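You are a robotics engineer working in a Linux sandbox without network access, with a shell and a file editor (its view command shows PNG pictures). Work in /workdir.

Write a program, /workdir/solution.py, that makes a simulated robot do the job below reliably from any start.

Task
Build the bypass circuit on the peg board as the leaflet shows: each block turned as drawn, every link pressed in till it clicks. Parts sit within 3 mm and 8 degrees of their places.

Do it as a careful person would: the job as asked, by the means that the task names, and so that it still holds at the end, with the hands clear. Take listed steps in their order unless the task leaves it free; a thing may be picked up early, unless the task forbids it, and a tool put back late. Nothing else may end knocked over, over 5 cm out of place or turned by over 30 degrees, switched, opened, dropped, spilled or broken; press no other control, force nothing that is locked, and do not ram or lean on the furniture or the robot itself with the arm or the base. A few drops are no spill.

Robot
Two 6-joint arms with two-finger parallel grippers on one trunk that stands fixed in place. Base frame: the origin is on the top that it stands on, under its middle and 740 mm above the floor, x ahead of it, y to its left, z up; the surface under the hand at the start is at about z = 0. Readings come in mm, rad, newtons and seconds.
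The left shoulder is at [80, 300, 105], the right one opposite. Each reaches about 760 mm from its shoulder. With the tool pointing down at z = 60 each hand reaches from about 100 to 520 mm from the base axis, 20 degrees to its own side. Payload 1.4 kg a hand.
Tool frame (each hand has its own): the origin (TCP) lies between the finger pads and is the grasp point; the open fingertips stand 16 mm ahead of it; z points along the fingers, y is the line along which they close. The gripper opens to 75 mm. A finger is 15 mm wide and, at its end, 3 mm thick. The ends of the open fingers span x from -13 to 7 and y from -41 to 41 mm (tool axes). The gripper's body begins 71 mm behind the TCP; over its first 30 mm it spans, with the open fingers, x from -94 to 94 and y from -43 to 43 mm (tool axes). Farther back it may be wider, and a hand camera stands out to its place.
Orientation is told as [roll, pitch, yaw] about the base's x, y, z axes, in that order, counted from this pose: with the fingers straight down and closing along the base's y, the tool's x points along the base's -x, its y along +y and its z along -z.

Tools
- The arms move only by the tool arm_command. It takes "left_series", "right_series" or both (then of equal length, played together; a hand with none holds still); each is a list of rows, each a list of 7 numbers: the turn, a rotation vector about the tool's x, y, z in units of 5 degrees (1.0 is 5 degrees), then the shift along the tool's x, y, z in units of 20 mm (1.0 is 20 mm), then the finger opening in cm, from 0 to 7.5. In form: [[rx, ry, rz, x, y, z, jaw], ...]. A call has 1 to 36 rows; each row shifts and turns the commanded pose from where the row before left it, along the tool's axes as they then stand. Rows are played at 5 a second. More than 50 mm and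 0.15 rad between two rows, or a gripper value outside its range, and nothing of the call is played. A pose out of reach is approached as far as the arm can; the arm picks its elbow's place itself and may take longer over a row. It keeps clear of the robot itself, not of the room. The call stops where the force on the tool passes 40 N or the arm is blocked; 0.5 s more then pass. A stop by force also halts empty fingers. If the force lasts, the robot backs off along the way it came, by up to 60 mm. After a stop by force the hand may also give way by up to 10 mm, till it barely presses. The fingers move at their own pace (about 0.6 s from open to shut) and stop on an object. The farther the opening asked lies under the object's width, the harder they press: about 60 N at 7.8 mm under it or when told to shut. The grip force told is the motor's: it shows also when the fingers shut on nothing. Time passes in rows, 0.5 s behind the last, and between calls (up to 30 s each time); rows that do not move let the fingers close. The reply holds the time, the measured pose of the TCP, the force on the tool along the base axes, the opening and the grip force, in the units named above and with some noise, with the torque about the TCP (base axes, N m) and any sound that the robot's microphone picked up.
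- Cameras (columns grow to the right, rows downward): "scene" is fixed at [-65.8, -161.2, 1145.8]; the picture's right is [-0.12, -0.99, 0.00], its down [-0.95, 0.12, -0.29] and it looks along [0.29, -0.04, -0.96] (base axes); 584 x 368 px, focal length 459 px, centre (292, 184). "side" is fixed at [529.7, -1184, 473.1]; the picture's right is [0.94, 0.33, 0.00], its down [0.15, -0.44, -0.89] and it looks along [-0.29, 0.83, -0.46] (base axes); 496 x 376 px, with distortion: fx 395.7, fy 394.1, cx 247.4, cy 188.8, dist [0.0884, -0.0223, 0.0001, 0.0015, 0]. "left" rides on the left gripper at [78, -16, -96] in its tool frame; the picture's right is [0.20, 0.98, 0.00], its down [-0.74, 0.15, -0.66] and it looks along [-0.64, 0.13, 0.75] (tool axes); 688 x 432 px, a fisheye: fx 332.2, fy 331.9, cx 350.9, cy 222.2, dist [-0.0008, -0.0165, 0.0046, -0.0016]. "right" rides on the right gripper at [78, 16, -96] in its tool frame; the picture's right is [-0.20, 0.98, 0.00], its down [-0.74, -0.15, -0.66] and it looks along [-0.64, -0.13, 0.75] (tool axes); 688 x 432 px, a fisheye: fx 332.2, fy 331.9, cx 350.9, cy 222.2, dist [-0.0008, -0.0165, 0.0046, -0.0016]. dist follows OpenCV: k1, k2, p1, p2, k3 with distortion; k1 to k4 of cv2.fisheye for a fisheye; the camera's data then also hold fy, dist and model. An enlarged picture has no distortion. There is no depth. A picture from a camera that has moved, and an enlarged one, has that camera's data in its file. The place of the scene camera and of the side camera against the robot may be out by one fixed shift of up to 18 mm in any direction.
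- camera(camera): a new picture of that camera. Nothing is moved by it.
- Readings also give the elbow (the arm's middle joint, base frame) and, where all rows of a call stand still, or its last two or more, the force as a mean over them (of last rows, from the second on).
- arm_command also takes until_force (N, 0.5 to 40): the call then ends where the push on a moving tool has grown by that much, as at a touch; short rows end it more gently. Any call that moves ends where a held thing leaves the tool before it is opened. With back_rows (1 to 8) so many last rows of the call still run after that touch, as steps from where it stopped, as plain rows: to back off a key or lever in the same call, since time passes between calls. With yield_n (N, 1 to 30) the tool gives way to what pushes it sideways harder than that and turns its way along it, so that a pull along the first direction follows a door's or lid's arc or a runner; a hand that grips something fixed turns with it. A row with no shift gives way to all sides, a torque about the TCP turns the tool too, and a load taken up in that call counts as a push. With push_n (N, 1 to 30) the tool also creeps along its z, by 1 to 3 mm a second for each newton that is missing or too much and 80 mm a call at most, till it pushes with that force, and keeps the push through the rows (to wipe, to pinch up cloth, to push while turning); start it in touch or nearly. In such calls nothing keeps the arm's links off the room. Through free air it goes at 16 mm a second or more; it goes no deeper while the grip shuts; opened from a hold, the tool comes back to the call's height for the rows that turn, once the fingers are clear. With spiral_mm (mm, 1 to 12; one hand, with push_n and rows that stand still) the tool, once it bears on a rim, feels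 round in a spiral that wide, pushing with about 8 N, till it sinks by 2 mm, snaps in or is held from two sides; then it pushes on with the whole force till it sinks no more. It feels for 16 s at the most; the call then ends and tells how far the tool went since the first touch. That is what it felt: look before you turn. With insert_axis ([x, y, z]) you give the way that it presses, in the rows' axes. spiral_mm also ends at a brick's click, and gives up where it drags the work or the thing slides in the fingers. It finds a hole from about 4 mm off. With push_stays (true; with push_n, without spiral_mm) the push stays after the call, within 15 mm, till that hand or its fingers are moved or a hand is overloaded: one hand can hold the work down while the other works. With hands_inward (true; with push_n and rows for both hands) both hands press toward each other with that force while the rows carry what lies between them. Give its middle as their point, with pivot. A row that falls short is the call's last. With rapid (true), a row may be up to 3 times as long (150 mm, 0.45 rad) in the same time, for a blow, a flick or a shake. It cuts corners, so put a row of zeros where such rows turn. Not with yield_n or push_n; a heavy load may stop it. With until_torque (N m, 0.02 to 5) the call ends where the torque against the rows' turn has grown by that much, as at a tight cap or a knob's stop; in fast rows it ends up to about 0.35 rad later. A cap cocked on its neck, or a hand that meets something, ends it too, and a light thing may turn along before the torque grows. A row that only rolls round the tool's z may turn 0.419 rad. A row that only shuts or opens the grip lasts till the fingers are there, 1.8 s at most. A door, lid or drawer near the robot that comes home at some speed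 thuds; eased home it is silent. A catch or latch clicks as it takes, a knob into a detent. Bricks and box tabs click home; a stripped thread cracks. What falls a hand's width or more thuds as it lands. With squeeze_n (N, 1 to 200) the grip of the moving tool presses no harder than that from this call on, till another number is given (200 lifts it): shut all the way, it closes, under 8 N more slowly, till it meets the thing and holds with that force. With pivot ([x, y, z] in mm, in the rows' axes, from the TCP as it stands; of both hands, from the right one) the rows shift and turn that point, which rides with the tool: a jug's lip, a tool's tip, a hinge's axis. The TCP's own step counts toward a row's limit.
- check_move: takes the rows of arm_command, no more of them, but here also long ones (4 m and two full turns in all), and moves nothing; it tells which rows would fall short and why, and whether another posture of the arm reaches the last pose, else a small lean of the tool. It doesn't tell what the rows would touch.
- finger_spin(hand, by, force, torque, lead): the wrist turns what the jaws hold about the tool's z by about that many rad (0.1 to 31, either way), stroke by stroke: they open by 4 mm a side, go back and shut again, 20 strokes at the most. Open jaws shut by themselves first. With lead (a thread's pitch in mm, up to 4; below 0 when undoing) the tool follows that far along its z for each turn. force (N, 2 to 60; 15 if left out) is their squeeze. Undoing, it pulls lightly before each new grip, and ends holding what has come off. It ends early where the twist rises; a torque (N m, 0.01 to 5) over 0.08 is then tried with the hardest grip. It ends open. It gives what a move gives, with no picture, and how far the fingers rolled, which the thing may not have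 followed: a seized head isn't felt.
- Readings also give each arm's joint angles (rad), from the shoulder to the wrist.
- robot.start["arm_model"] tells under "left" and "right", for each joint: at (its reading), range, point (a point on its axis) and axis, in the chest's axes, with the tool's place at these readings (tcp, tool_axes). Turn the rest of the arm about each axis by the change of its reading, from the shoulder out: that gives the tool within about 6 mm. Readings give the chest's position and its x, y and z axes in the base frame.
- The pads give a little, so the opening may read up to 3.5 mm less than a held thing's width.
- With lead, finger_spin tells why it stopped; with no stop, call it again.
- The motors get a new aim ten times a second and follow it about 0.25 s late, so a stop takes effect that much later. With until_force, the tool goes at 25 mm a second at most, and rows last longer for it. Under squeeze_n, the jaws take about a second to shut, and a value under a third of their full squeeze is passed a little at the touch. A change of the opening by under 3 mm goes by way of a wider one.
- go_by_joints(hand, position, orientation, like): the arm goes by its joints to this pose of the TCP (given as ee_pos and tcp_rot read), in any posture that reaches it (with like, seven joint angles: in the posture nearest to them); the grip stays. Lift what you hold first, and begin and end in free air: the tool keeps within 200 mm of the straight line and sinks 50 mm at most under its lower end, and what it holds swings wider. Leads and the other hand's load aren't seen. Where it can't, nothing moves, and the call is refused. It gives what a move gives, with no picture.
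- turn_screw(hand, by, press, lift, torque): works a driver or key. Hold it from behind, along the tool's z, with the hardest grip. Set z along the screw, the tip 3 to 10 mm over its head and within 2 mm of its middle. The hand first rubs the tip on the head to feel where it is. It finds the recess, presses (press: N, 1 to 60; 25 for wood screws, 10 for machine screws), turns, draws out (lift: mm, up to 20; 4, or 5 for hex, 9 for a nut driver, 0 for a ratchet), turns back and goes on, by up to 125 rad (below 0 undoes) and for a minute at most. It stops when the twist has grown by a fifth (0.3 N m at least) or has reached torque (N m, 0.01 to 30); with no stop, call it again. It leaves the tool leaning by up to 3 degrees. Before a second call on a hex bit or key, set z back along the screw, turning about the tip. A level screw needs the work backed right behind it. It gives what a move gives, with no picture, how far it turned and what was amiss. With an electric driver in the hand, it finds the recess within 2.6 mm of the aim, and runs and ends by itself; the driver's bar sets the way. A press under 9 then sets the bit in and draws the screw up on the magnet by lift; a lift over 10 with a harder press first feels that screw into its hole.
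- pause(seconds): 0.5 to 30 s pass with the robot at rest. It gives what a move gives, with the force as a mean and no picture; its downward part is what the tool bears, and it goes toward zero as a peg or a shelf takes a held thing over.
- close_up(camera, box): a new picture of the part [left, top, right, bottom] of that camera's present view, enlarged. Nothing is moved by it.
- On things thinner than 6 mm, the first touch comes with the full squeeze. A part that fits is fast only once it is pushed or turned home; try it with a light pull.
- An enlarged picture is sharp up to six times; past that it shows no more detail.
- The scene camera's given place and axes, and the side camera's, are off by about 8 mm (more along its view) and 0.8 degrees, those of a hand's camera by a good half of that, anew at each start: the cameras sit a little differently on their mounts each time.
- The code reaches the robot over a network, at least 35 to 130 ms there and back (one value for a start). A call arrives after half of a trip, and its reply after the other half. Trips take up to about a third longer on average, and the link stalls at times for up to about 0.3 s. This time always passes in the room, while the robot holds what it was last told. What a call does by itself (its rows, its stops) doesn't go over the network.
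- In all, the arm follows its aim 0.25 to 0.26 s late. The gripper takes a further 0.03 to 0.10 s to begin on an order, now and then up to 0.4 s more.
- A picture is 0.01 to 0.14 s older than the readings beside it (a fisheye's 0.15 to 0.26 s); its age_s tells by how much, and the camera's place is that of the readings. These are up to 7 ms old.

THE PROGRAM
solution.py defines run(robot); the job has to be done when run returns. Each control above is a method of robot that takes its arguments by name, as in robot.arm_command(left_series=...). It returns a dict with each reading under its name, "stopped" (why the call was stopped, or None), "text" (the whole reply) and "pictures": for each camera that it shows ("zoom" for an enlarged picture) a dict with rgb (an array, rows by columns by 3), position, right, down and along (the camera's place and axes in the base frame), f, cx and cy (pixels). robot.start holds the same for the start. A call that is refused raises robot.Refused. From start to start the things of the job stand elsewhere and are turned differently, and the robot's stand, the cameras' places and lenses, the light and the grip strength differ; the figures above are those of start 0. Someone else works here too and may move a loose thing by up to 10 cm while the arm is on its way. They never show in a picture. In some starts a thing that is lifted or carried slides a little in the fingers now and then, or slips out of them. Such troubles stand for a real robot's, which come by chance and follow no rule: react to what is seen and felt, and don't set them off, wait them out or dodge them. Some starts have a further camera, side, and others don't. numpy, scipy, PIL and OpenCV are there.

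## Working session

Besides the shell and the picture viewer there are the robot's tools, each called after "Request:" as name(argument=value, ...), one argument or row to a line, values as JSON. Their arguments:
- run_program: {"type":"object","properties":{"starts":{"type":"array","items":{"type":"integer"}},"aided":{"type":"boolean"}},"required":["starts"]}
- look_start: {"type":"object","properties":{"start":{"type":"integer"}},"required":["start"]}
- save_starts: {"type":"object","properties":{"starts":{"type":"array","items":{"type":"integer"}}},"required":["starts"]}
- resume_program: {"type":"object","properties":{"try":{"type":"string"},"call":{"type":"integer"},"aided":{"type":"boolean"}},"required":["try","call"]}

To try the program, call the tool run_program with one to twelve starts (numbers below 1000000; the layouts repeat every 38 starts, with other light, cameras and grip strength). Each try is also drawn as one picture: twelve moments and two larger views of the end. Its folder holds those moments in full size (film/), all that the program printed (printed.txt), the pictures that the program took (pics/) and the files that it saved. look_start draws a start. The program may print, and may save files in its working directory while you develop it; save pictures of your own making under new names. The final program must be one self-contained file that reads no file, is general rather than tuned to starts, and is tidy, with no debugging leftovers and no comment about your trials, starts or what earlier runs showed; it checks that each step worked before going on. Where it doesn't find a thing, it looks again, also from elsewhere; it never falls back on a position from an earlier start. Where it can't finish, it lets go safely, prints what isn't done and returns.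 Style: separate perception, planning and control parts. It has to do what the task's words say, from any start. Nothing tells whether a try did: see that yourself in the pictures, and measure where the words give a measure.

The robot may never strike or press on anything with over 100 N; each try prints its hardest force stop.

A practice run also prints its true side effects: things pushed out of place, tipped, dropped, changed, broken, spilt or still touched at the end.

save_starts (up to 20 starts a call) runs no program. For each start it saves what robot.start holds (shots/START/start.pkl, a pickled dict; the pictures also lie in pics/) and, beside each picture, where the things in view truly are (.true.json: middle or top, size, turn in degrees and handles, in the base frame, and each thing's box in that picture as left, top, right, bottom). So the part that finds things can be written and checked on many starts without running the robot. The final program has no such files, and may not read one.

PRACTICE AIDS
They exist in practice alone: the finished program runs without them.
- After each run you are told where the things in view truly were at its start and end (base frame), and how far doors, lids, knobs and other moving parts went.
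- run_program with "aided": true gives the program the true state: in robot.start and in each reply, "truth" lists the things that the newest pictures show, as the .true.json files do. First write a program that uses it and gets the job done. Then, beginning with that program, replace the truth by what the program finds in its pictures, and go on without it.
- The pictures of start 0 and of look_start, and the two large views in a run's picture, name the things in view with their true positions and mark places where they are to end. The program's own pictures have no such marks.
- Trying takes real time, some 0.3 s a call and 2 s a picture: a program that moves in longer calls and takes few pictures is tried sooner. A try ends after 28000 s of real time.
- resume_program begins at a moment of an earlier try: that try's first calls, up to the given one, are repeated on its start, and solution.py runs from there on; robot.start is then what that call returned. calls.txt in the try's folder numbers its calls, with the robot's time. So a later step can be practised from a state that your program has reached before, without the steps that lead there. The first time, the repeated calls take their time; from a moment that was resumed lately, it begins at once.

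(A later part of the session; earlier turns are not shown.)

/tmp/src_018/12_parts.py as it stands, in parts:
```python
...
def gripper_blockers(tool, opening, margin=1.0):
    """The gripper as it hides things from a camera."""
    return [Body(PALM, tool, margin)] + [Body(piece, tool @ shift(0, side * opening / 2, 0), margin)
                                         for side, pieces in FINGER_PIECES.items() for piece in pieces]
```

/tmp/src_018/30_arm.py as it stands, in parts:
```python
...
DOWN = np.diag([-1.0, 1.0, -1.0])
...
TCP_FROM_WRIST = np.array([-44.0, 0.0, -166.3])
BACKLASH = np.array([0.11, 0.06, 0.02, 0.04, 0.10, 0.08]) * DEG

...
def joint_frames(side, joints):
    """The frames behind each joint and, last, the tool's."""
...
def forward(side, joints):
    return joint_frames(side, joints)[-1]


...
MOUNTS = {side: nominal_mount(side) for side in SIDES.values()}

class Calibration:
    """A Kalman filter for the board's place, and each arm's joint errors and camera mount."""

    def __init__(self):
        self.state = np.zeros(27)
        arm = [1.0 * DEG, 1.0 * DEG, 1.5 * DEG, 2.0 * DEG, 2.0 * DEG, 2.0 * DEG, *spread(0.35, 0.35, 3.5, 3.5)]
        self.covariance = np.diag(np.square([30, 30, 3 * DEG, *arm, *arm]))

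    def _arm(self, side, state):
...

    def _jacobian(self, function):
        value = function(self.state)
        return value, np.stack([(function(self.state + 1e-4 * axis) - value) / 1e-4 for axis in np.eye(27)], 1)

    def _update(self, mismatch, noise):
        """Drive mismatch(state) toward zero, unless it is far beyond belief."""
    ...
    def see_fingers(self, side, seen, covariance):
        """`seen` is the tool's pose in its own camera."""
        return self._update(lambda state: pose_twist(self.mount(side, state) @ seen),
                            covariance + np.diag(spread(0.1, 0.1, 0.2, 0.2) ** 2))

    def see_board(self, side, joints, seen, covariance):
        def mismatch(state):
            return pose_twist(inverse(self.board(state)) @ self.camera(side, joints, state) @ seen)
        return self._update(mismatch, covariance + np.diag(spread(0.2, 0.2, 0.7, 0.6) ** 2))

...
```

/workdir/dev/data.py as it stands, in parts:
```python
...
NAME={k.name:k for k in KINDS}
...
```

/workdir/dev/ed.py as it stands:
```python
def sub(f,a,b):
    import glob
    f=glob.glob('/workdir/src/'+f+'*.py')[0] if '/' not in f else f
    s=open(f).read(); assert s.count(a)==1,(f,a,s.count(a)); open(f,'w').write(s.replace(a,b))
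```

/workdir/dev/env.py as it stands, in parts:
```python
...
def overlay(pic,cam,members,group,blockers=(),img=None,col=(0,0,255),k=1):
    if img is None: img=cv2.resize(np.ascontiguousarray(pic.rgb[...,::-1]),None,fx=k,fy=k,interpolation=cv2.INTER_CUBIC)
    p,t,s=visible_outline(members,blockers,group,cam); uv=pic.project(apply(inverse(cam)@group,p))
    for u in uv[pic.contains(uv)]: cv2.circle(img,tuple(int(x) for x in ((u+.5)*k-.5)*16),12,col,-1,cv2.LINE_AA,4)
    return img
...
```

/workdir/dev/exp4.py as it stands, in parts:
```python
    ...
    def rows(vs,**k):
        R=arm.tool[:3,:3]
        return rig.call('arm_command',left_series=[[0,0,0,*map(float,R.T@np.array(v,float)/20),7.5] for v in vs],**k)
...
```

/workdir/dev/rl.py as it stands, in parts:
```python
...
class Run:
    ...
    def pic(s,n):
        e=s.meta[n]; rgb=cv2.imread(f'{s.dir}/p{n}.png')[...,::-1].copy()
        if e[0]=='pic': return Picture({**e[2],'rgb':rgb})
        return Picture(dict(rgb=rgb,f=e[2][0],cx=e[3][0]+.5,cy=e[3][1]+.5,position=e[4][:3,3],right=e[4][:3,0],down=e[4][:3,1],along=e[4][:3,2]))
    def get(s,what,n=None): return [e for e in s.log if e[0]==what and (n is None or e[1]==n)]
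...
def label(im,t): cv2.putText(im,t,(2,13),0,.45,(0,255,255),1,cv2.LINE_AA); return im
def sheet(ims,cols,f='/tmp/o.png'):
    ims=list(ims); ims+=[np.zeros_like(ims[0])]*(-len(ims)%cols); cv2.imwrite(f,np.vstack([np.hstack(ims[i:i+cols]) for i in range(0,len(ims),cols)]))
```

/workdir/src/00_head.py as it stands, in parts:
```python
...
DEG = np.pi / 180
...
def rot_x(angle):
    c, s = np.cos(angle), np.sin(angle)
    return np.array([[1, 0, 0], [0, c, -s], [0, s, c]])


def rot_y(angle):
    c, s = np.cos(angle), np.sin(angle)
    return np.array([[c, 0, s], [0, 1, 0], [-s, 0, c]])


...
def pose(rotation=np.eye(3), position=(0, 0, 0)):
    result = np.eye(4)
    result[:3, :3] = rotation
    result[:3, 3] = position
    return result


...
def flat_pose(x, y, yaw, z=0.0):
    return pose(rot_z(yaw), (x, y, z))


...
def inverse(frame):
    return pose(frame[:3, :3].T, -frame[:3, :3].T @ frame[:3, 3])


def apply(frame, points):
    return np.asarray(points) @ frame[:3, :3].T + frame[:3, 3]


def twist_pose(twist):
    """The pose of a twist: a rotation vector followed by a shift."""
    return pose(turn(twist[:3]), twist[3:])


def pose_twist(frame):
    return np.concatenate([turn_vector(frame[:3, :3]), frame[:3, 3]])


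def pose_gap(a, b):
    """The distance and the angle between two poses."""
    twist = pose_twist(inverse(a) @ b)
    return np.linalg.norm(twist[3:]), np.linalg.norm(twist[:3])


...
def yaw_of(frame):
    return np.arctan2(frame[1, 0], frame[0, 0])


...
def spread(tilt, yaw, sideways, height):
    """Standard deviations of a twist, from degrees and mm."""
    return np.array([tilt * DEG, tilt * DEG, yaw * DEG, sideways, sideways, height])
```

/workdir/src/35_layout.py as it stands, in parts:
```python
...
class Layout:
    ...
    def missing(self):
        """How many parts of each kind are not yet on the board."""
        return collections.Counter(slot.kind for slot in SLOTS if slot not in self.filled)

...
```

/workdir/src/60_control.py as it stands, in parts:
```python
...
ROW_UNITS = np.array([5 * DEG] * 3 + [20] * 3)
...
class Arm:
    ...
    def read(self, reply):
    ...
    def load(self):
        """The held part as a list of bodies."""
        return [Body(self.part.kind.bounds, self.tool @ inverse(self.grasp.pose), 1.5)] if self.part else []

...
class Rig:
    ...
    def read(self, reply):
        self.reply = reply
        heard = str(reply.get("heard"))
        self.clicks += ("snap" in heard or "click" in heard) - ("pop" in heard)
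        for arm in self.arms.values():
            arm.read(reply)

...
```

```bash
cd /workdir; grep -n -m1 "isn't where" runs/019_start2/out.txt | cut -c1-40; grep -E "parts p|LOSE|plan|RECOVER" runs/019_start2/out.txt | sed 's/ on the board//; s/array//g; s/  */ /g' | awk '$1>330' | cut -c1-150 | head -36
```

```text
161: 383  586  RECOVER the elbow block i
 335 507 plan 0s 2 ('R', 'elb(385,129,12 up 84 s221)', 'axis', 0, 'g0.5 c3.0 care0')
 340 520 parts p340 1s elb(385,128,13 up 85 s242)
 340 520 plan 0s 1 ('R', 'elb(385,128,13 up 85 s242)', 'axis', 0, 'g0.5 c1.8 care0')
 346 528 RECOVER the right hand didn't get the elbow block [(75.0, ([-111.9, 489.9, 157.5])), (0.0, ([386.2, 129.3, 25.7]))]
 350 533 plan 0s 2 ('R', 'coi(234,205,14 up 109 s259)', 'axis', 0, 'g2.0 c3.5 care0')
 354 542 parts p354 1s coi(235,204,16 up 109 s340)
 354 542 plan 0s 1 ('R', 'coi(235,204,16 up 109 s340)', 'axis', 0, 'g2.0 c2.3 care0')
 379 577 plan 0s 1 ('R', 'elb(385,128,13 up 85 s242)', 'axis', 0, 'g1.7 c3.9 care0')
 383 586 parts p383 1s
 383 586 LOSE elb(385,128,13 up 85 s242)
 383 586 RECOVER the elbow block isn't where it was [(75.0, ([-112.2, 489.8, 157.5])), (75.0, ([363.6, 124.8, 54.2]))]
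 394 619 parts p394 1s elb(357,184,6 up 98 s119)
 394 619 plan 0s 1 ('L', 'elb(357,184,6 up 98 s119)', 'axis', 1, 'g0.0 c9.2 care0')
 397 623 parts p397 1s elb(356,182,4 up 98 s211)
 397 623 plan 0s 1 ('L', 'elb(356,182,4 up 98 s211)', 'axis', 1, 'g0.0 c9.9 care0')
 415 646 plan 0s 1 ('R', 'elb(350,-30,9 up 60 s211)', 'axis', 0, 'g0.0 c1.9 care0')
 423 675 parts p423 1s elb(354,-31,10 up 60 s240)
 423 675 plan 0s 1 ('R', 'elb(354,-31,10 up 60 s240)', 'axis', 0, 'g0.0 c0.7 care0')
 455 716 plan 1s 9 ('R', 'sho(221,-255,12 up 94 s129)', 'axis', 1, 'g0.5 c1.8 care0')
 458 721 parts p458 1s sho(220,-257,12 up 95 s142)
 458 721 plan 0s 1 ('R', 'sho(220,-257,12 up 95 s142)', 'axis', 1, 'g0.5 c1.2 care0')
 496 767 plan 1s 8 ('R', 'lon(475,-516,16 up 170 s219)', 'axis', 1, 'g0.5 c2.4 care0')
 499 774 parts p499 1s lon(499,-613,16 up 4 s150) lon(472,-516,20 up 172 s135)
 499 774 plan 0s 1 ('R', 'lon(472,-516,20 up 172 s135)', 'axis', 1, 'g0.5 c1.9 care0')
 535 814 plan 1s 7 ('R', 'sho(299,-687,12 up 108 s141)', 'axis', 1, 'g0.5 c2.5 care0')
 538 820 parts p538 1s sho(302,-689,20 up 107 s187) sho(384,-691,18 up 159 s156)
 538 820 plan 0s 1 ('R', 'sho(302,-689,20 up 107 s187)', 'axis', 1, 'g0.5 c1.9 care0')
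 569 862 plan 0s 6 ('R', 'lon(162,-489,12 up 23 s119)', 'axis', 1, 'g0.0 c1.3 care0')
 572 867 parts p572 1s lon(163,-493,14 up 23 s162)
 572 867 plan 0s 1 ('R', 'lon(163,-493,14 up 23 s162)', 'axis', 1, 'g0.0 c0.5 care0')
 622 930 plan 0s 5 ('R', 'sho(208,-171,15 up 0 s164)', 'axis', 1, 'g0.5 c1.5 care0')
 625 935 parts p625 1s sho(207,-170,17 up 0 s158) sho(228,-112,14 up 149 s140)
 625 935 plan 0s 1 ('R', 'sho(207,-170,17 up 0 s158)', 'axis', 1, 'g0.5 c1.1 care0')
 649 965 plan 0s 4 ('R', 'sho(228,-112,14 up 149 s140)', 'axis', 1, 'g0.5 c1.9 care0')
 652 970 parts p652 1s sho(229,-111,15 up 149 s166)
 652 970 plan 0s 1 ('R', 'sho(229,-111,15 up 149 s166)', 'axis', 1, 'g0.5 c1.3 care0')
```

```bash
cd /workdir; grep -E "parts p|LOSE" runs/019_start2/out.txt | sed 's/  */ /g' | awk '$1>680' | cut -c1-130 | head -16; awk '$1>=973 && $1<=1007' runs/019_start17/out.txt | grep -v "board p"| sed 's/ on the board//; s/array//g; s/  */ /g' | cut -c1-130; cd dev; export OMP_NUM_THREADS=1; cat > t.py <<'E'
from rl import *
ims=[]
r=Run('019_start17')
for n in (594,):
    b=r.get('before',n)[0]; p=r.pic(n); ims.append(label(cv2.resize(p.rgb[...,::-1],(516,324)),'17:%d'%n))
for n in [e[1] for e in r.get('load') if 920<e[1]<1005][1::3][:3]:
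    e=r.get('load',n)[0]; p=r.pic(n); m=r.meta[n]; im=overlay(p,e[2],[(NAME[e[3]].shape,np.eye(4))],e[4],gripper_blockers(m[5],m[6],.7),k=2)
    ims.append(label(im[250:574,430:946].copy(),'17:%d'%n))
r=Run('019_start2')
ns=[e[1] for e in r.get('parts') if not e[3] and e[1]>680]
for n in ns[:1]+ns[-1:]:
    p=r.pic(n); ims.append(label(cv2.resize(p.rgb[...,::-1],(516,324)),'2:%d'%n))
sheet(ims,3)
E
python3 t.py
```

```text
 709 1052 parts p709 1s sho(385,-691,18 up 159 s141)
 738 1092 parts p738 0s
 738 1092 LOSE lon(570,-661,6 lie 118 s102)
 744 1098 parts p744 1s lon(571,-665,15 up 118 s142)
 747 1101 parts p747 0s
 747 1101 LOSE lon(571,-665,15 up 118 s142)
 752 1106 parts p752 1s lon(571,-665,16 up 118 s192)
 756 1110 parts p756 0s
 756 1110 LOSE lon(571,-665,16 up 118 s192)
 762 1116 parts p762 1s lon(570,-664,16 up 118 s164)
 765 1119 parts p765 0s
 765 1119 LOSE lon(570,-664,16 up 118 s164)
 770 1124 parts p770 0s lon(570,-664,17 up 118 s193)
 773 1127 parts p773 0s
 773 1127 LOSE lon(570,-664,17 up 118 s193)
 779 1133 parts p779 1s lon(571,-664,16 up 118 s160)
 973 1552 push from [ 0.8 -0.4 11.1] [ 0.2 -0.2 0.1]
 974 1554 pushed False [-0.6 0. 10.8] [-0.9, 0.0, 3.6]
 979 1558 load p979 10.6 [-0.2 -5.1 -1.1 1.4 0.3 -1.3]
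 984 1563 load p984 10.6 [ 0.3 0.6 -0.1 -0.3 -0.1 0.5]
 989 1568 ! stopped in row 2 (right hand): touch 10.0 [[-1.9, -1.5, -0.4]]
 989 1568 RECOVER the right hand met something on its way [(74.9, ([-103.8, 485.3, 154. ])), (10.6, ([392.7, -31.3, 61.7]))]
 994 1573 load p994 10.6 [-0.1 2.1 0.5 -0. 0.2 -1.1]
 997 1575 RECOVER the right arm fell short [(74.9, ([-103.8, 485.3, 154. ])), (10.6, ([392.2, -32.2, 85.9]))]
1001 1578 load p1001 10.6 [-0.2 2.7 0.7 -0.7 -0.4 1.5]
1004 1581 RECOVER the right arm fell short [(74.9, ([-103.8, 485.3, 154. ])), (10.6, ([390. , -33.8, 92. ]))]
1006 1583 LOSE lon(394,-33,77 up -0 s146)
1006 1583 forget lon(394,-33,77 up -0 s146)
1006 1583 LETGO
1007 1586 ! stopped in row 13 (right hand): touch 10.0 [[-1.8, -1.9, 0.2]]
```

View /tmp/o.png

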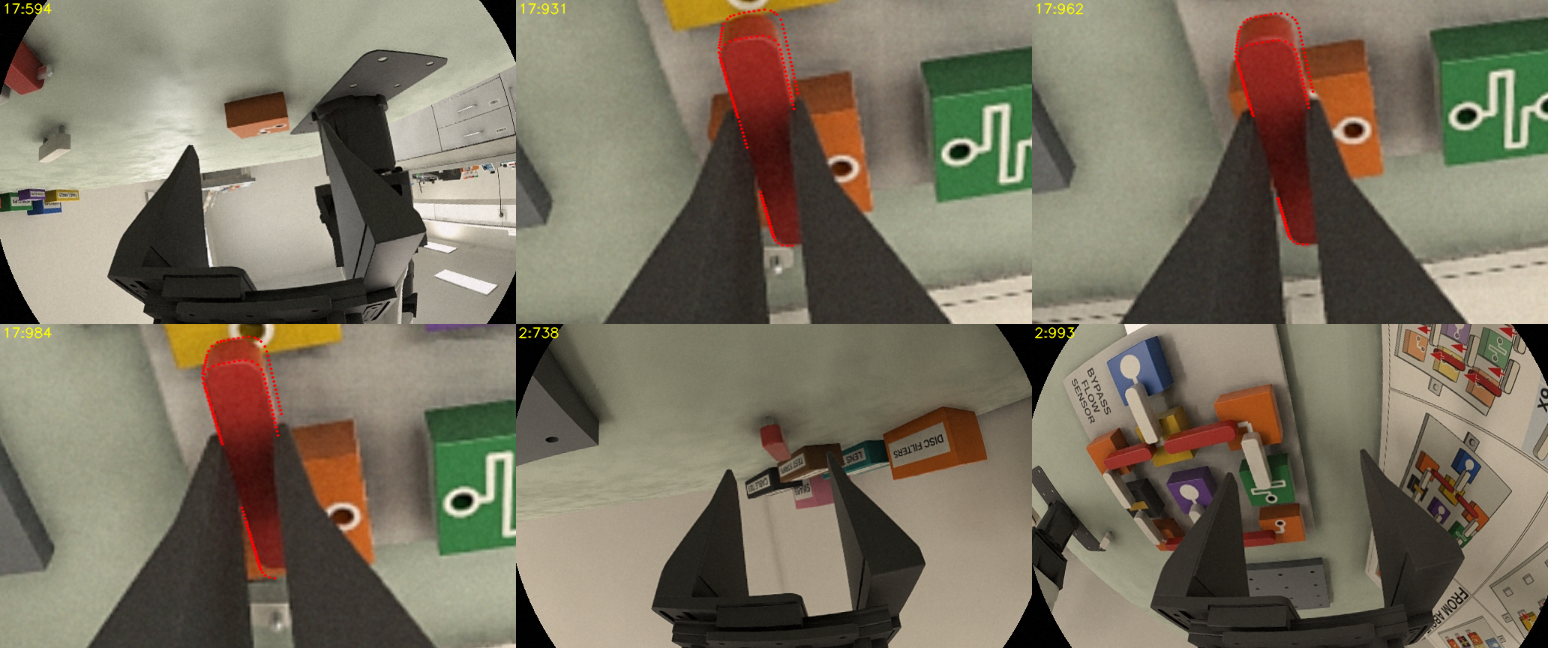

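```bash
cd /workdir/dev; export OMP_NUM_THREADS=1; cat > t.py <<'E'
from rl import *
r=Run('019_start17')
C={e[1]:e for e in r.get('cmd')}
for n in range(985,1006):
    if n not in C: continue
    e=C[n]; k=e[2]; s='left' if 'left_series' in k else 'right'; rows=np.array(k[s+'_series']); R=e[3]
    print(n,len(rows),rows[:,:3].sum(0)*5,rows[:,3:6].sum(0)*20,R[s+'_ee_pos'],np.array(R[s+'_joint angles'])[[0,1,3,4,5,6]],R[s+'_ft_force'])
for n in (923,931,943,962,984):
  for e in r.get('load',n):
    m=r.meta[n]; T=inverse(m[5])@e[4]; print(n,T[:3,3],T[:3,0])
print([e[1] for e in r.get('load') if 905<e[1]<1005])
E
python3 t.py; awk '$1>=915 && $1<=945' ../runs/019_start17/out.txt | sed 's/ on the board//; s/array//g; s/  */ /g' | cut -c1-130
```

```text
985 2 [-0.44 -0.8   0.27] [-1.52  0.3   4.54] [391.6, -44.4, 63.2] [0.61 0.85 0.88 1.48 1.58 0.57] [0.9, 2.2, 3.2]
986 1 [-0.43 -1.03 -0.23] [-2.46  0.68  0.16] [394.4, -42.4, 62.7] [0.61 0.84 0.89 1.45 1.58 0.57] [1.3, 1.9, 2.7]
987 1 [ 0.23 -0.02 -0.25] [ 0.43 -1.17  0.99] [394.4, -42.5, 62.5] [0.61 0.83 0.9  1.44 1.58 0.57] [2.6, 1.9, 1.9]
988 1 [ 0.37  0.17 -0.26] [ 0.38 -1.11  1.88] [395.7, -41.9, 63.0] [0.61 0.83 0.9  1.44 1.59 0.57] [-2.2, -1.3, 0.3]
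989 2 [ 0.56  0.47 -0.25] [ 1.83 -1.98  3.91] [394.7, -42.8, 62.3] [0.61 0.83 0.91 1.44 1.59 0.57] [-1.9, -1.5, -0.4]
990 2 [0. 0. 0.] [0. 0. 0.] [-100.8, 496.7, 154.1] [-2.28  0.07  1.63  1.41  1.55  0.07] [0.5, 0.5, 0.2]
991 2 [0. 0. 0.] [0. 0. 0.] [396.6, -41.3, 62.5] [0.61 0.84 0.88 1.45 1.59 0.57] [-2.1, -1.0, -0.5]
992 4 [ 0. -0.  0.] [  0.3   -0.25 -28.02] [395.9, -41.8, 81.2] [0.61 0.86 0.79 1.53 1.59 0.57] [0.7, 0.6, 0.9]
995 14 [ 0.77 -2.46  0.62] [184.86  29.83  18.55] [395.0, -42.9, 80.5] [0.61 0.85 0.79 1.53 1.59 0.57] [1.6, 0.4, -0.9]
996 14 [ 0.75 -2.43  0.62] [184.81  29.86  18.69] [393.2, -44.3, 84.6] [0.61 0.83 0.81 1.53 1.59 0.57] [2.7, 2.0, 0.8]
997 14 [ 0.92 -2.19  0.58] [183.04  31.48  22.62] [394.0, -43.7, 85.8] [0.61 0.84 0.8  1.53 1.59 0.57] [0.0, -0.7, -0.4]
998 2 [0. 0. 0.] [0. 0. 0.] [-100.8, 496.7, 154.1] [-2.28  0.07  1.63  1.41  1.55  0.07] [0.8, 0.3, 1.1]
999 2 [0. 0. 0.] [0. 0. 0.] [393.8, -43.5, 86.2] [0.61 0.83 0.8  1.53 1.59 0.57] [1.3, 0.6, 0.3]
1002 15 [ 1.47 -4.65 -0.08] [185.48  32.57  18.62] [391.3, -45.4, 89.6] [0.61 0.82 0.82 1.53 1.59 0.57] [1.7, 1.5, 0.4]
1003 15 [ 1.47 -4.65 -0.08] [182.89  34.46  21.87] [391.5, -44.7, 90.7] [0.61 0.81 0.82 1.53 1.59 0.57] [-0.2, -0.6, -1.0]
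1004 15 [ 1.61 -4.46 -0.1 ] [183.44  34.1   22.61] [391.4, -44.8, 92.6] [0.61 0.81 0.82 1.53 1.59 0.57] [-0.1, 1.1, -0.9]
1005 2 [0. 0. 0.] [0. 0. 0.] [-100.8, 496.7, 154.1] [-2.28  0.07  1.63  1.41  1.55  0.07] [-0.8, 1.0, 0.6]
931 [-2.54  1.12 28.1 ] [-1.   -0.01  0.05]
962 [-3.49  0.98 29.3 ] [-1.   -0.01  0.07]
984 [-4.07  1.53 27.35] [-1.    0.01 -0.01]
[926, 931, 940, 952, 962, 967, 979, 984, 994, 1001]
 917 1494 parts p917 1s lon(511,-317,17 up 51 s146)
 917 1494 plan 0s 1 ('R', 'lon(511,-317,17 up 51 s146)', 'axis', 1, 'g0.0 c0.6 care0')
 922 1500 grip off [ 0.6 -0.3 0.1 -1.2 -0.8 -2.1]
 926 1504 load p926 10.9 [-0.4 1.6 0.9 -1.8 0.8 3.6]
 927 1508 SEAT long link at (36, -90) real 1862
 931 1512 load p931 10.9 [-0.4 -1.5 -0.2 0.7 -0. 0.2]
 931 1512 board p931 0.87 1950 [ 0.1 -0.1 0. 0.4 -0.7 -1. ] doubt [0.1 0.1 0.1 0.7 0.4 0.3]
 934 1515 push from [-0.4 -0.5 11.5] [-0. 0.3 0. ]
 935 1517 pushed False [-1.6 0.4 11. ] [-1.9, -2.0, -0.5]
 940 1521 load p940 10.6 [-0.1 1. 0.1 -1.1 -0.2 0.6]
 940 1521 board p940 0.87 1894 [ 0.1 -0.1 -0.1 0.2 0.2 -0.4] doubt [0.1 0.1 0.1 0.5 0.4 0.3]
```

```bash
cd /workdir; grep -E "^ *(992|995)\b" runs/019_start17/calls.txt | cut -c1-400; cd dev; export OMP_NUM_THREADS=1; python3 - <<'E'
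from rl import *
for n0 in (17,3,9,2):
  r=Run(f'019_start{n0}'); C=r.get('cmd'); keys=set(); out=[]
  for a,b in zip(C,C[1:]):
    keys|=set(b[3]); k=b[2]; s='left' if 'left_series' in k else 'right'; rows=np.array(k[s+'_series'])
    P=lambda R:pose(Rotation.from_euler('xyz',R[s+'_tcp_rot']).as_matrix()@DOWN,R[s+'_ee_pos'])
    T=P(a[3])
    for row in rows: T=T@twist_pose(row[:6]*ROW_UNITS)
    d=pose_gap(T,P(b[3])); L=np.linalg.norm(rows[:,3:6],axis=1).sum()*20
    if d[0]>8+.05*L and not b[3]['stopped']: out.append((b[1],round(d[0]),round(L),np.round(np.array(b[3][s+'_joint angles'])[[1,3,4,5,6]],2).tolist()))
  print(n0,out)
print(keys)
E
```

```text
992 1571.6 s arm_command
995 1573.6 s arm_command
17 [(162, 210, 466, [0.83, 0.73, 1.5, 1.56, -0.47]), (163, 198, 436, [0.79, 0.77, 1.5, 1.57, 0.21]), (294, 44, 276, [-0.02, 1.62, 1.52, 1.61, 0.75]), (597, 11, 28, [0.77, 1.03, 0.82, 1.22, -0.58]), (636, 10, 29, [0.77, 1.02, 0.83, 1.24, -0.58]), (691, 333, 379, [0.1, 1.53, 1.52, 1.58, -0.04]), (699, 11, 31, [0.74, 1.08, 0.79, 1.22, -0.57]), (745, 9, 19, [0.91, 0.7, 1.33, 1.74, 0.82]), (914, 9, 12, [0.87, 0.84, 1.38, 1.58, -0.9]), (992, 9, 28, [0.86, 0.78, 1.53, 1.59, 0.57]), (995, 187, 214, [0.86, 0.79, 1.53, 1.59, 0.57]), (996, 187, 214, [0.83, 0.81, 1.53, 1.59, 0.57]), (997, 188, 213, [0.84, 0.8, 1.53, 1.59, 0.57]), (1002, 186, 214, [0.82, 0.82, 1.53, 1.59, 0.57]), (1003, 187, 213, [0.82, 0.82, 1.53, 1.59, 0.57]), (1004, 187, 213, [0.81, 0.82, 1.53, 1.59, 0.57]), (1200, 134, 272, [-0.08, 1.65, 1.53, 1.56, -0.14]), (1246, 29, 263, [0.04, 1.58, 1.52, 1.59, -0.03])]
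3 [(34, 11, 47, [0.66, 0.88, 1.19, 1.48, -0.22]), (483, 17, 21, [0.8, 1.0, 1.29, 1.57, 0.85]), (484, 18, 36, [0.84, 0.84, 1.38, 1.6, 0.85]), (496, 17, 21, [0.8, 1.0, 1.3, 1.57, 0.86]), (497, 18, 35, [0.85, 0.83, 1.39, 1.6, 0.86]), (508, 14, 17, [0.8, 0.99, 1.3, 1.57, 0.86]), (509, 11, 17, [0.81, 1.0, 1.29, 1.56, 0.86]), (510, 25, 42, [0.87, 0.81, 1.39, 1.6, 0.86]), (598, 10, 35, [0.48, 1.43, 1.21, 1.61, -0.83]), (661, 10, 4, [0.88, 0.77, 1.05, 1.2, -0.77]), (665, 17, 23, [0.84, 0.92, 0.96, 1.19, -0.77]), (666, 18, 35, [0.92, 0.72, 1.09, 1.22, -0.78]), (680, 89, 345, [0.17, 1.35, 1.53, 1.52, -0.1]), (855, 10, 19, [0.69, 1.25, 1.28, 1.77, -1.0]), (856, 11, 15, [0.68, 1.29, 1.25, 1.78, -1.0]), (858, 27, 33, [0.7, 1.21, 1.31, 1.76, -1.0]), (864, 166, 217, [0.23, 1.39, 1.53, 1.64, -0.25]), (1080, 301, 388, [-0.03, 1.58, 1.52, 1.54, -0.03])]
9 [(19, 304, 364, [0.1, 1.5, 1.52, 1.57, 0.01]), (546, 16, 23, [0.45, 1.65, 1.05, 1.86, -1.18]), (547, 19, 38, [0.44, 1.55, 1.13, 1.76, -1.19]), (610, 11, 17, [0.15, 2.09, 0.87, 1.8, -1.3]), (612, 14, 42, [0.12, 1.99, 0.99, 1.74, -1.3]), (641, 12, 19, [0.4, 1.64, 1.04, 1.54, 0.21]), (642, 17, 39, [0.4, 1.53, 1.12, 1.54, 0.21]), (654, 13, 20, [0.38, 1.67, 1.02, 1.54, 0.22]), (655, 17, 40, [0.39, 1.55, 1.1, 1.54, 0.22])]
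2 [(759, 12, 32, [0.89, 0.82, 0.85, 1.71, 0.21]), (776, 10, 29, [0.88, 0.84, 0.84, 1.71, 0.21]), (780, 14, 34, [0.86, 1.08, 0.57, 1.91, 0.4]), (786, 12, 32, [0.88, 0.83, 0.84, 1.71, 0.2]), (790, 14, 34, [0.86, 1.07, 0.57, 1.91, 0.41]), (796, 13, 31, [0.88, 0.83, 0.84, 1.71, 0.2]), (800, 12, 32, [0.86, 1.07, 0.58, 1.92, 0.41]), (806, 11, 31, [0.88, 0.84, 0.84, 1.7, 0.21]), (810, 13, 33, [0.86, 1.06, 0.58, 1.92, 0.41]), (816, 11, 32, [0.88, 0.84, 0.84, 1.7, 0.21]), (820, 11, 33, [0.86, 1.07, 0.56, 1.93, 0.42]), (826, 11, 31, [0.88, 0.83, 0.84, 1.71, 0.21]), (830, 14, 32, [0.85, 1.08, 0.57, 1.92, 0.4]), (836, 11, 32, [0.88, 0.84, 0.84, 1.7, 0.2]), (840, 15, 32, [0.87, 1.05, 0.59, 1.92, 0.4]), (846, 10, 32, [0.88, 0.83, 0.84, 1.71, 0.21]), (862, 13, 31, [0.86, 1.05, 0.59, 1.91, 0.39]), (868, 12, 30, [0.89, 0.83, 0.84, 1.71, 0.21]), (886, 11, 31, [0.9, 0.81, 0.86, 1.71, 0.21]), (890, 11, 33, [0.86, 1.07, 0.57, 1.92, 0.41]), (896, 13, 31, [0.9, 0.8, 0.85, 1.71, 0.21]), (1045, 219, 315, [0.01, 1.66, 1.52, 1.6, -0.11])]
{'stopped in row 1 (right hand)', 'stopped in row 7 (right hand)', 'left_grip_width', 'right_grip_width', 'clock', 'right_tcp_rot', 'right_ft_force', 'stopped in row 8 (right hand)', 'left_ee_pos', "left joints allow a turn about the tool's z of", 'chest axes', 'left_ft_force', 'stopped', 'right_grasp_force', 'chest position', 'heard', 'right_mean force', 'left_elbow', 'left_mean force', 'left_joint angles', 'stopped in row 2 (right hand)', 'right_torque', "right joints allow a turn about the tool's z of", 'stopped in row 5 (right hand)', 'left_tcp_rot', 'right_ee_pos', 'right_elbow', 'left_torque', 'stopped in row 9 (right hand)', 'stopped in row 6 (right hand)', 'stopped in row 11 (right hand)', 'left hand out of reach, approached as far as the arm can', 'right_joint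 angles', 'left_grasp_force', 'stopped in row 10 (right hand)'}
```

```bash
cd /workdir/dev; export OMP_NUM_THREADS=1; cp -r ../src /tmp/src_019; cat ed.py; python3 - <<'E'
from ed import sub
s=open('/workdir/src/30_arm.py').read()
a=s.index('class Calibration:'); b=s.index('    def _jacobian')
new='''def sag_levers(side, joints):
    """The lever of the hand's weight about the shoulder, the elbow, the wrist's pitch and its swing."""
    frames = joint_frames(side, joints)
    middle = apply(frames[-1], HAND_MIDDLE)
    axes = [(frames[index][:3, 3], frames[index][:3, axis]) for index, axis in ((1, 1), (2, 1), (3, 1), (4, 0))]
    return np.array([(middle[0] - point[0]) * axis[1] - (middle[1] - point[1]) * axis[0] for point, axis in axes])


class Calibration:
    """A Kalman filter for the board's place and for all that makes the hands and their cameras miss their readings."""
    BOARD, STAND, SAG = slice(0, 3), slice(3, 6), slice(6, 10)
    OFFSETS, MOUNT = {1: slice(10, 16), -1: slice(22, 28)}, {1: slice(16, 22), -1: slice(28, 34)}

    def __init__(self):
        self.state = np.zeros(34)
        self.state[self.SAG] = np.array([0.1, 0.15, 0.6, 0.7]) * DEG      # for each 100 mm of lever
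        arm = [*np.array([1.0, 1.0, 1.5, 2.0, 2.0, 2.0]) * DEG, *spread(0.35, 0.35, 3.5, 3.5)]
        self.covariance = np.diag(np.square([30, 30, 3 * DEG, 0.8 * DEG, 0.8 * DEG, 3.0,
                                             *np.array([0.06, 0.15, 0.3, 0.4]) * DEG, *arm, *arm]))

    def board(self, state=None):
        return flat_pose(*(self.state if state is None else state)[self.BOARD])

    def offsets(self, side):
        return self.state[self.OFFSETS[side]]

    def mount(self, side, state=None):
        return MOUNTS[side] @ twist_pose((self.state if state is None else state)[self.MOUNT[side]])

    def tool(self, side, joints, state=None):
        """The tool's pose over the table at these joint readings."""
        state = self.state if state is None else state
        roll, pitch, height = state[self.STAND]
        joints = joints + state[self.OFFSETS[side]]
        joints[1:5] += state[self.SAG] * sag_levers(side, joints) / 100
        return pose(rot_x(roll) @ rot_y(pitch), (0, 0, height)) @ forward(side, joints)

    def camera(self, side, joints, state=None):
        return self.tool(side, joints, state) @ self.mount(side, state)

    def reading(self, side, joints):
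        """The tool's pose as the motors tell it where a faultless arm would have these joint angles."""
        near = joints - self.offsets(side)
        return forward(side, joints) @ inverse(self.tool(side, near)) @ forward(side, near)

'''
open('/workdir/src/30_arm.py','w').write(s[:a]+new+s[b:])
sub('30','''        return value, np.stack([(function(self.state + 1e-4 * axis) - value) / 1e-4 for axis in np.eye(27)], 1)''','''        nudges = 1e-4 * np.eye(len(self.state))
        return value, np.stack([(function(self.state + nudge) - value) / 1e-4 for nudge in nudges], 1)''')
sub('30','''BACKLASH =''','''HAND_MIDDLE = np.array([-39.0, 0.0, -86.0])
BACKLASH =''')
E
cat > errm5.py <<'E'
from rl import *
O=pickle.load(open('/tmp/errm3.pkl','rb'))
for n,o in O.items():
  for parts in (0,1):
    C=Calibration(); C.state[:3]=o['state'][:3]; E=[]; B=[]
    for s in (1,-1):
        M=[d['M'] for d in o['D'] if d['side']==s][-1]; C.see_fingers(s,inverse(M),np.diag(spread(.05,.05,.2,.2)**2))
    for d in sorted(o['D'],key=lambda d:d['n']):
        T=C.camera(d['side'],d['q'])@d['seen']
        if d['T'] is None:
            if d['n']>60: B.append(pose_twist(inverse(C.board())@T)[3:])
            C.see_board(d['side'],d['q'],d['seen'],d['cov'])
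        elif d['n'] not in (402,523,372):
            E.append((d['n'],d['what'][0],T[2,3]-d['T'][2,3]))
            if parts and 'block' in d['what']:
                i=[0,1,5]; C._update(lambda st:pose_twist(inverse(flat_pose(*T[:2,3],yaw_of(T)))@C.camera(d['side'],d['q'],st)@d['seen'])[i],(d['cov']+np.diag(spread(.3,.3,1,.8)**2))[np.ix_(i,i)])
    print(n,parts,'board',np.sqrt(np.mean(np.square(B),0)),C.state[3:10]*[57,57,1,57,57,57,57],'\n   z',' '.join('%s%.0f'%e[1:] for e in E))
E
python3 errm5.py
```

```text
def sub(f,a,b):
    import glob
    f=glob.glob('/workdir/src/'+f+'*.py')[0] if '/' not in f else f
    s=open(f).read(); assert s.count(a)==1,(f,a,s.count(a)); open(f,'w').write(s.replace(a,b))
9 0 board [0.47 0.53 0.69] [ 0.38 -0.44  0.    0.08  0.08  0.36  0.75] 
   z t-4 o-1 i-1 o-0 t-0 e0 c-0 s-1 e-1 e-1 e-2 e-2 e-2 s5 s2 s3 s-1 s0 s0 s0 s0 s1 s0 s1 s0 s1 s2 s-0
9 1 board [0.49 0.53 0.62] [ 0.49 -0.39  0.4   0.05  0.06  0.38  0.69] 
   z t-4 o-1 i-0 o-0 t0 e0 c-0 s-1 e-0 e-0 e1 e1 e-0 s4 s1 s3 s-1 s1 s1 s1 s1 s2 s0 s2 s1 s1 s2 s0
2 0 board [0.57 0.48 0.32] [ 0.13 -0.66 -1.57  0.09  0.05  0.39  0.52] 
   z i-1 c0 o0 e0 t0 s-0 s-0 t-1 s4 e-1 e-1 e-0 s-0 e-1 e-0 c0 s0 s1 s1
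2 1 board [0.51 0.47 0.28] [ 0.16 -0.8  -1.38  0.09  0.08  0.36  0.58] 
   z i-1 c1 o0 e-0 t0 s-1 s-0 t-0 s4 e-1 e-1 e-0 s0 e-1 e1 c1 s0 s1 s1
3 0 board [0.69 3.54 1.95] [ 0.1  -0.88 -2.34  0.13  0.08  0.49  0.58] 
   z i1 o-1 t-0 e-0 e-1 t-1 o1 e1 e0 o1 c-1 s-1 s-1 s0 e-1 e-1 e-1 e-1 e-0 s-2 e-0 s-0 s1 s-0 s2 s-1
3 1 board [0.71 3.54 2.11] [ 0.11 -1.01 -1.89  0.11  0.09  0.5   0.59] 
   z i1 o-1 t-1 e-0 e-1 t-1 o0 e0 e-0 o0 c-1 s-0 s-1 s0 e-0 e-1 e-1 e0 e1 s-1 e1 s0 s1 s0 s2 s-1
17 0 board [1.22 1.68 0.76] [ 0.32 -0.98  0.12  0.08  0.04  0.74  0.54] 
   z i-0 e-3 t2 s-2 s-1 t1 t-1 s-0 o-1 e-1 c-1 s-1 e-1 e0 s-1 c-2 e-1 e-0 e-2 c-0 e-0 e2 e1 s2 s1 e-1 s1 s-1 e0 s1 s2
17 1 board [1.1  1.35 0.81] [ 0.28 -1.19  0.16  0.12  0.02  0.72  0.57] 
   z i-0 e-1 t2 s-2 s-1 t2 t-2 s0 o-0 e0 c-0 s-1 e-0 e0 s-1 c-1 e0 e-1 e-2 c0 e-0 e1 e-0 s0 s-0 e1 s-0 s-0 e1 s1 s2
```

```bash
cd /workdir/dev; export OMP_NUM_THREADS=1; for n in 3 17; do grep "board p" ../runs/019_start$n/out.txt | sed 's/  */ /g; s/doubt.*//' | tr -d '[]' | awk '$1>60 && ($10^2+$11^2+$12^2>12)' | head -8; done; python3 - <<'E'
from rl import *
r=Run('019_start3'); 
for e in r.get('cmd'):
    for k in e[3]:
        if 'out of reach' in k: print(e[1],k,e[3][k]); break
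    else: continue
    break
E
```

```text
680 right hand out of reach, approached as far as the arm can row 15 (row 15: joint 4 at its end (1 is at the shoulder); short by 15.0 mm and 0.052 rad)
```

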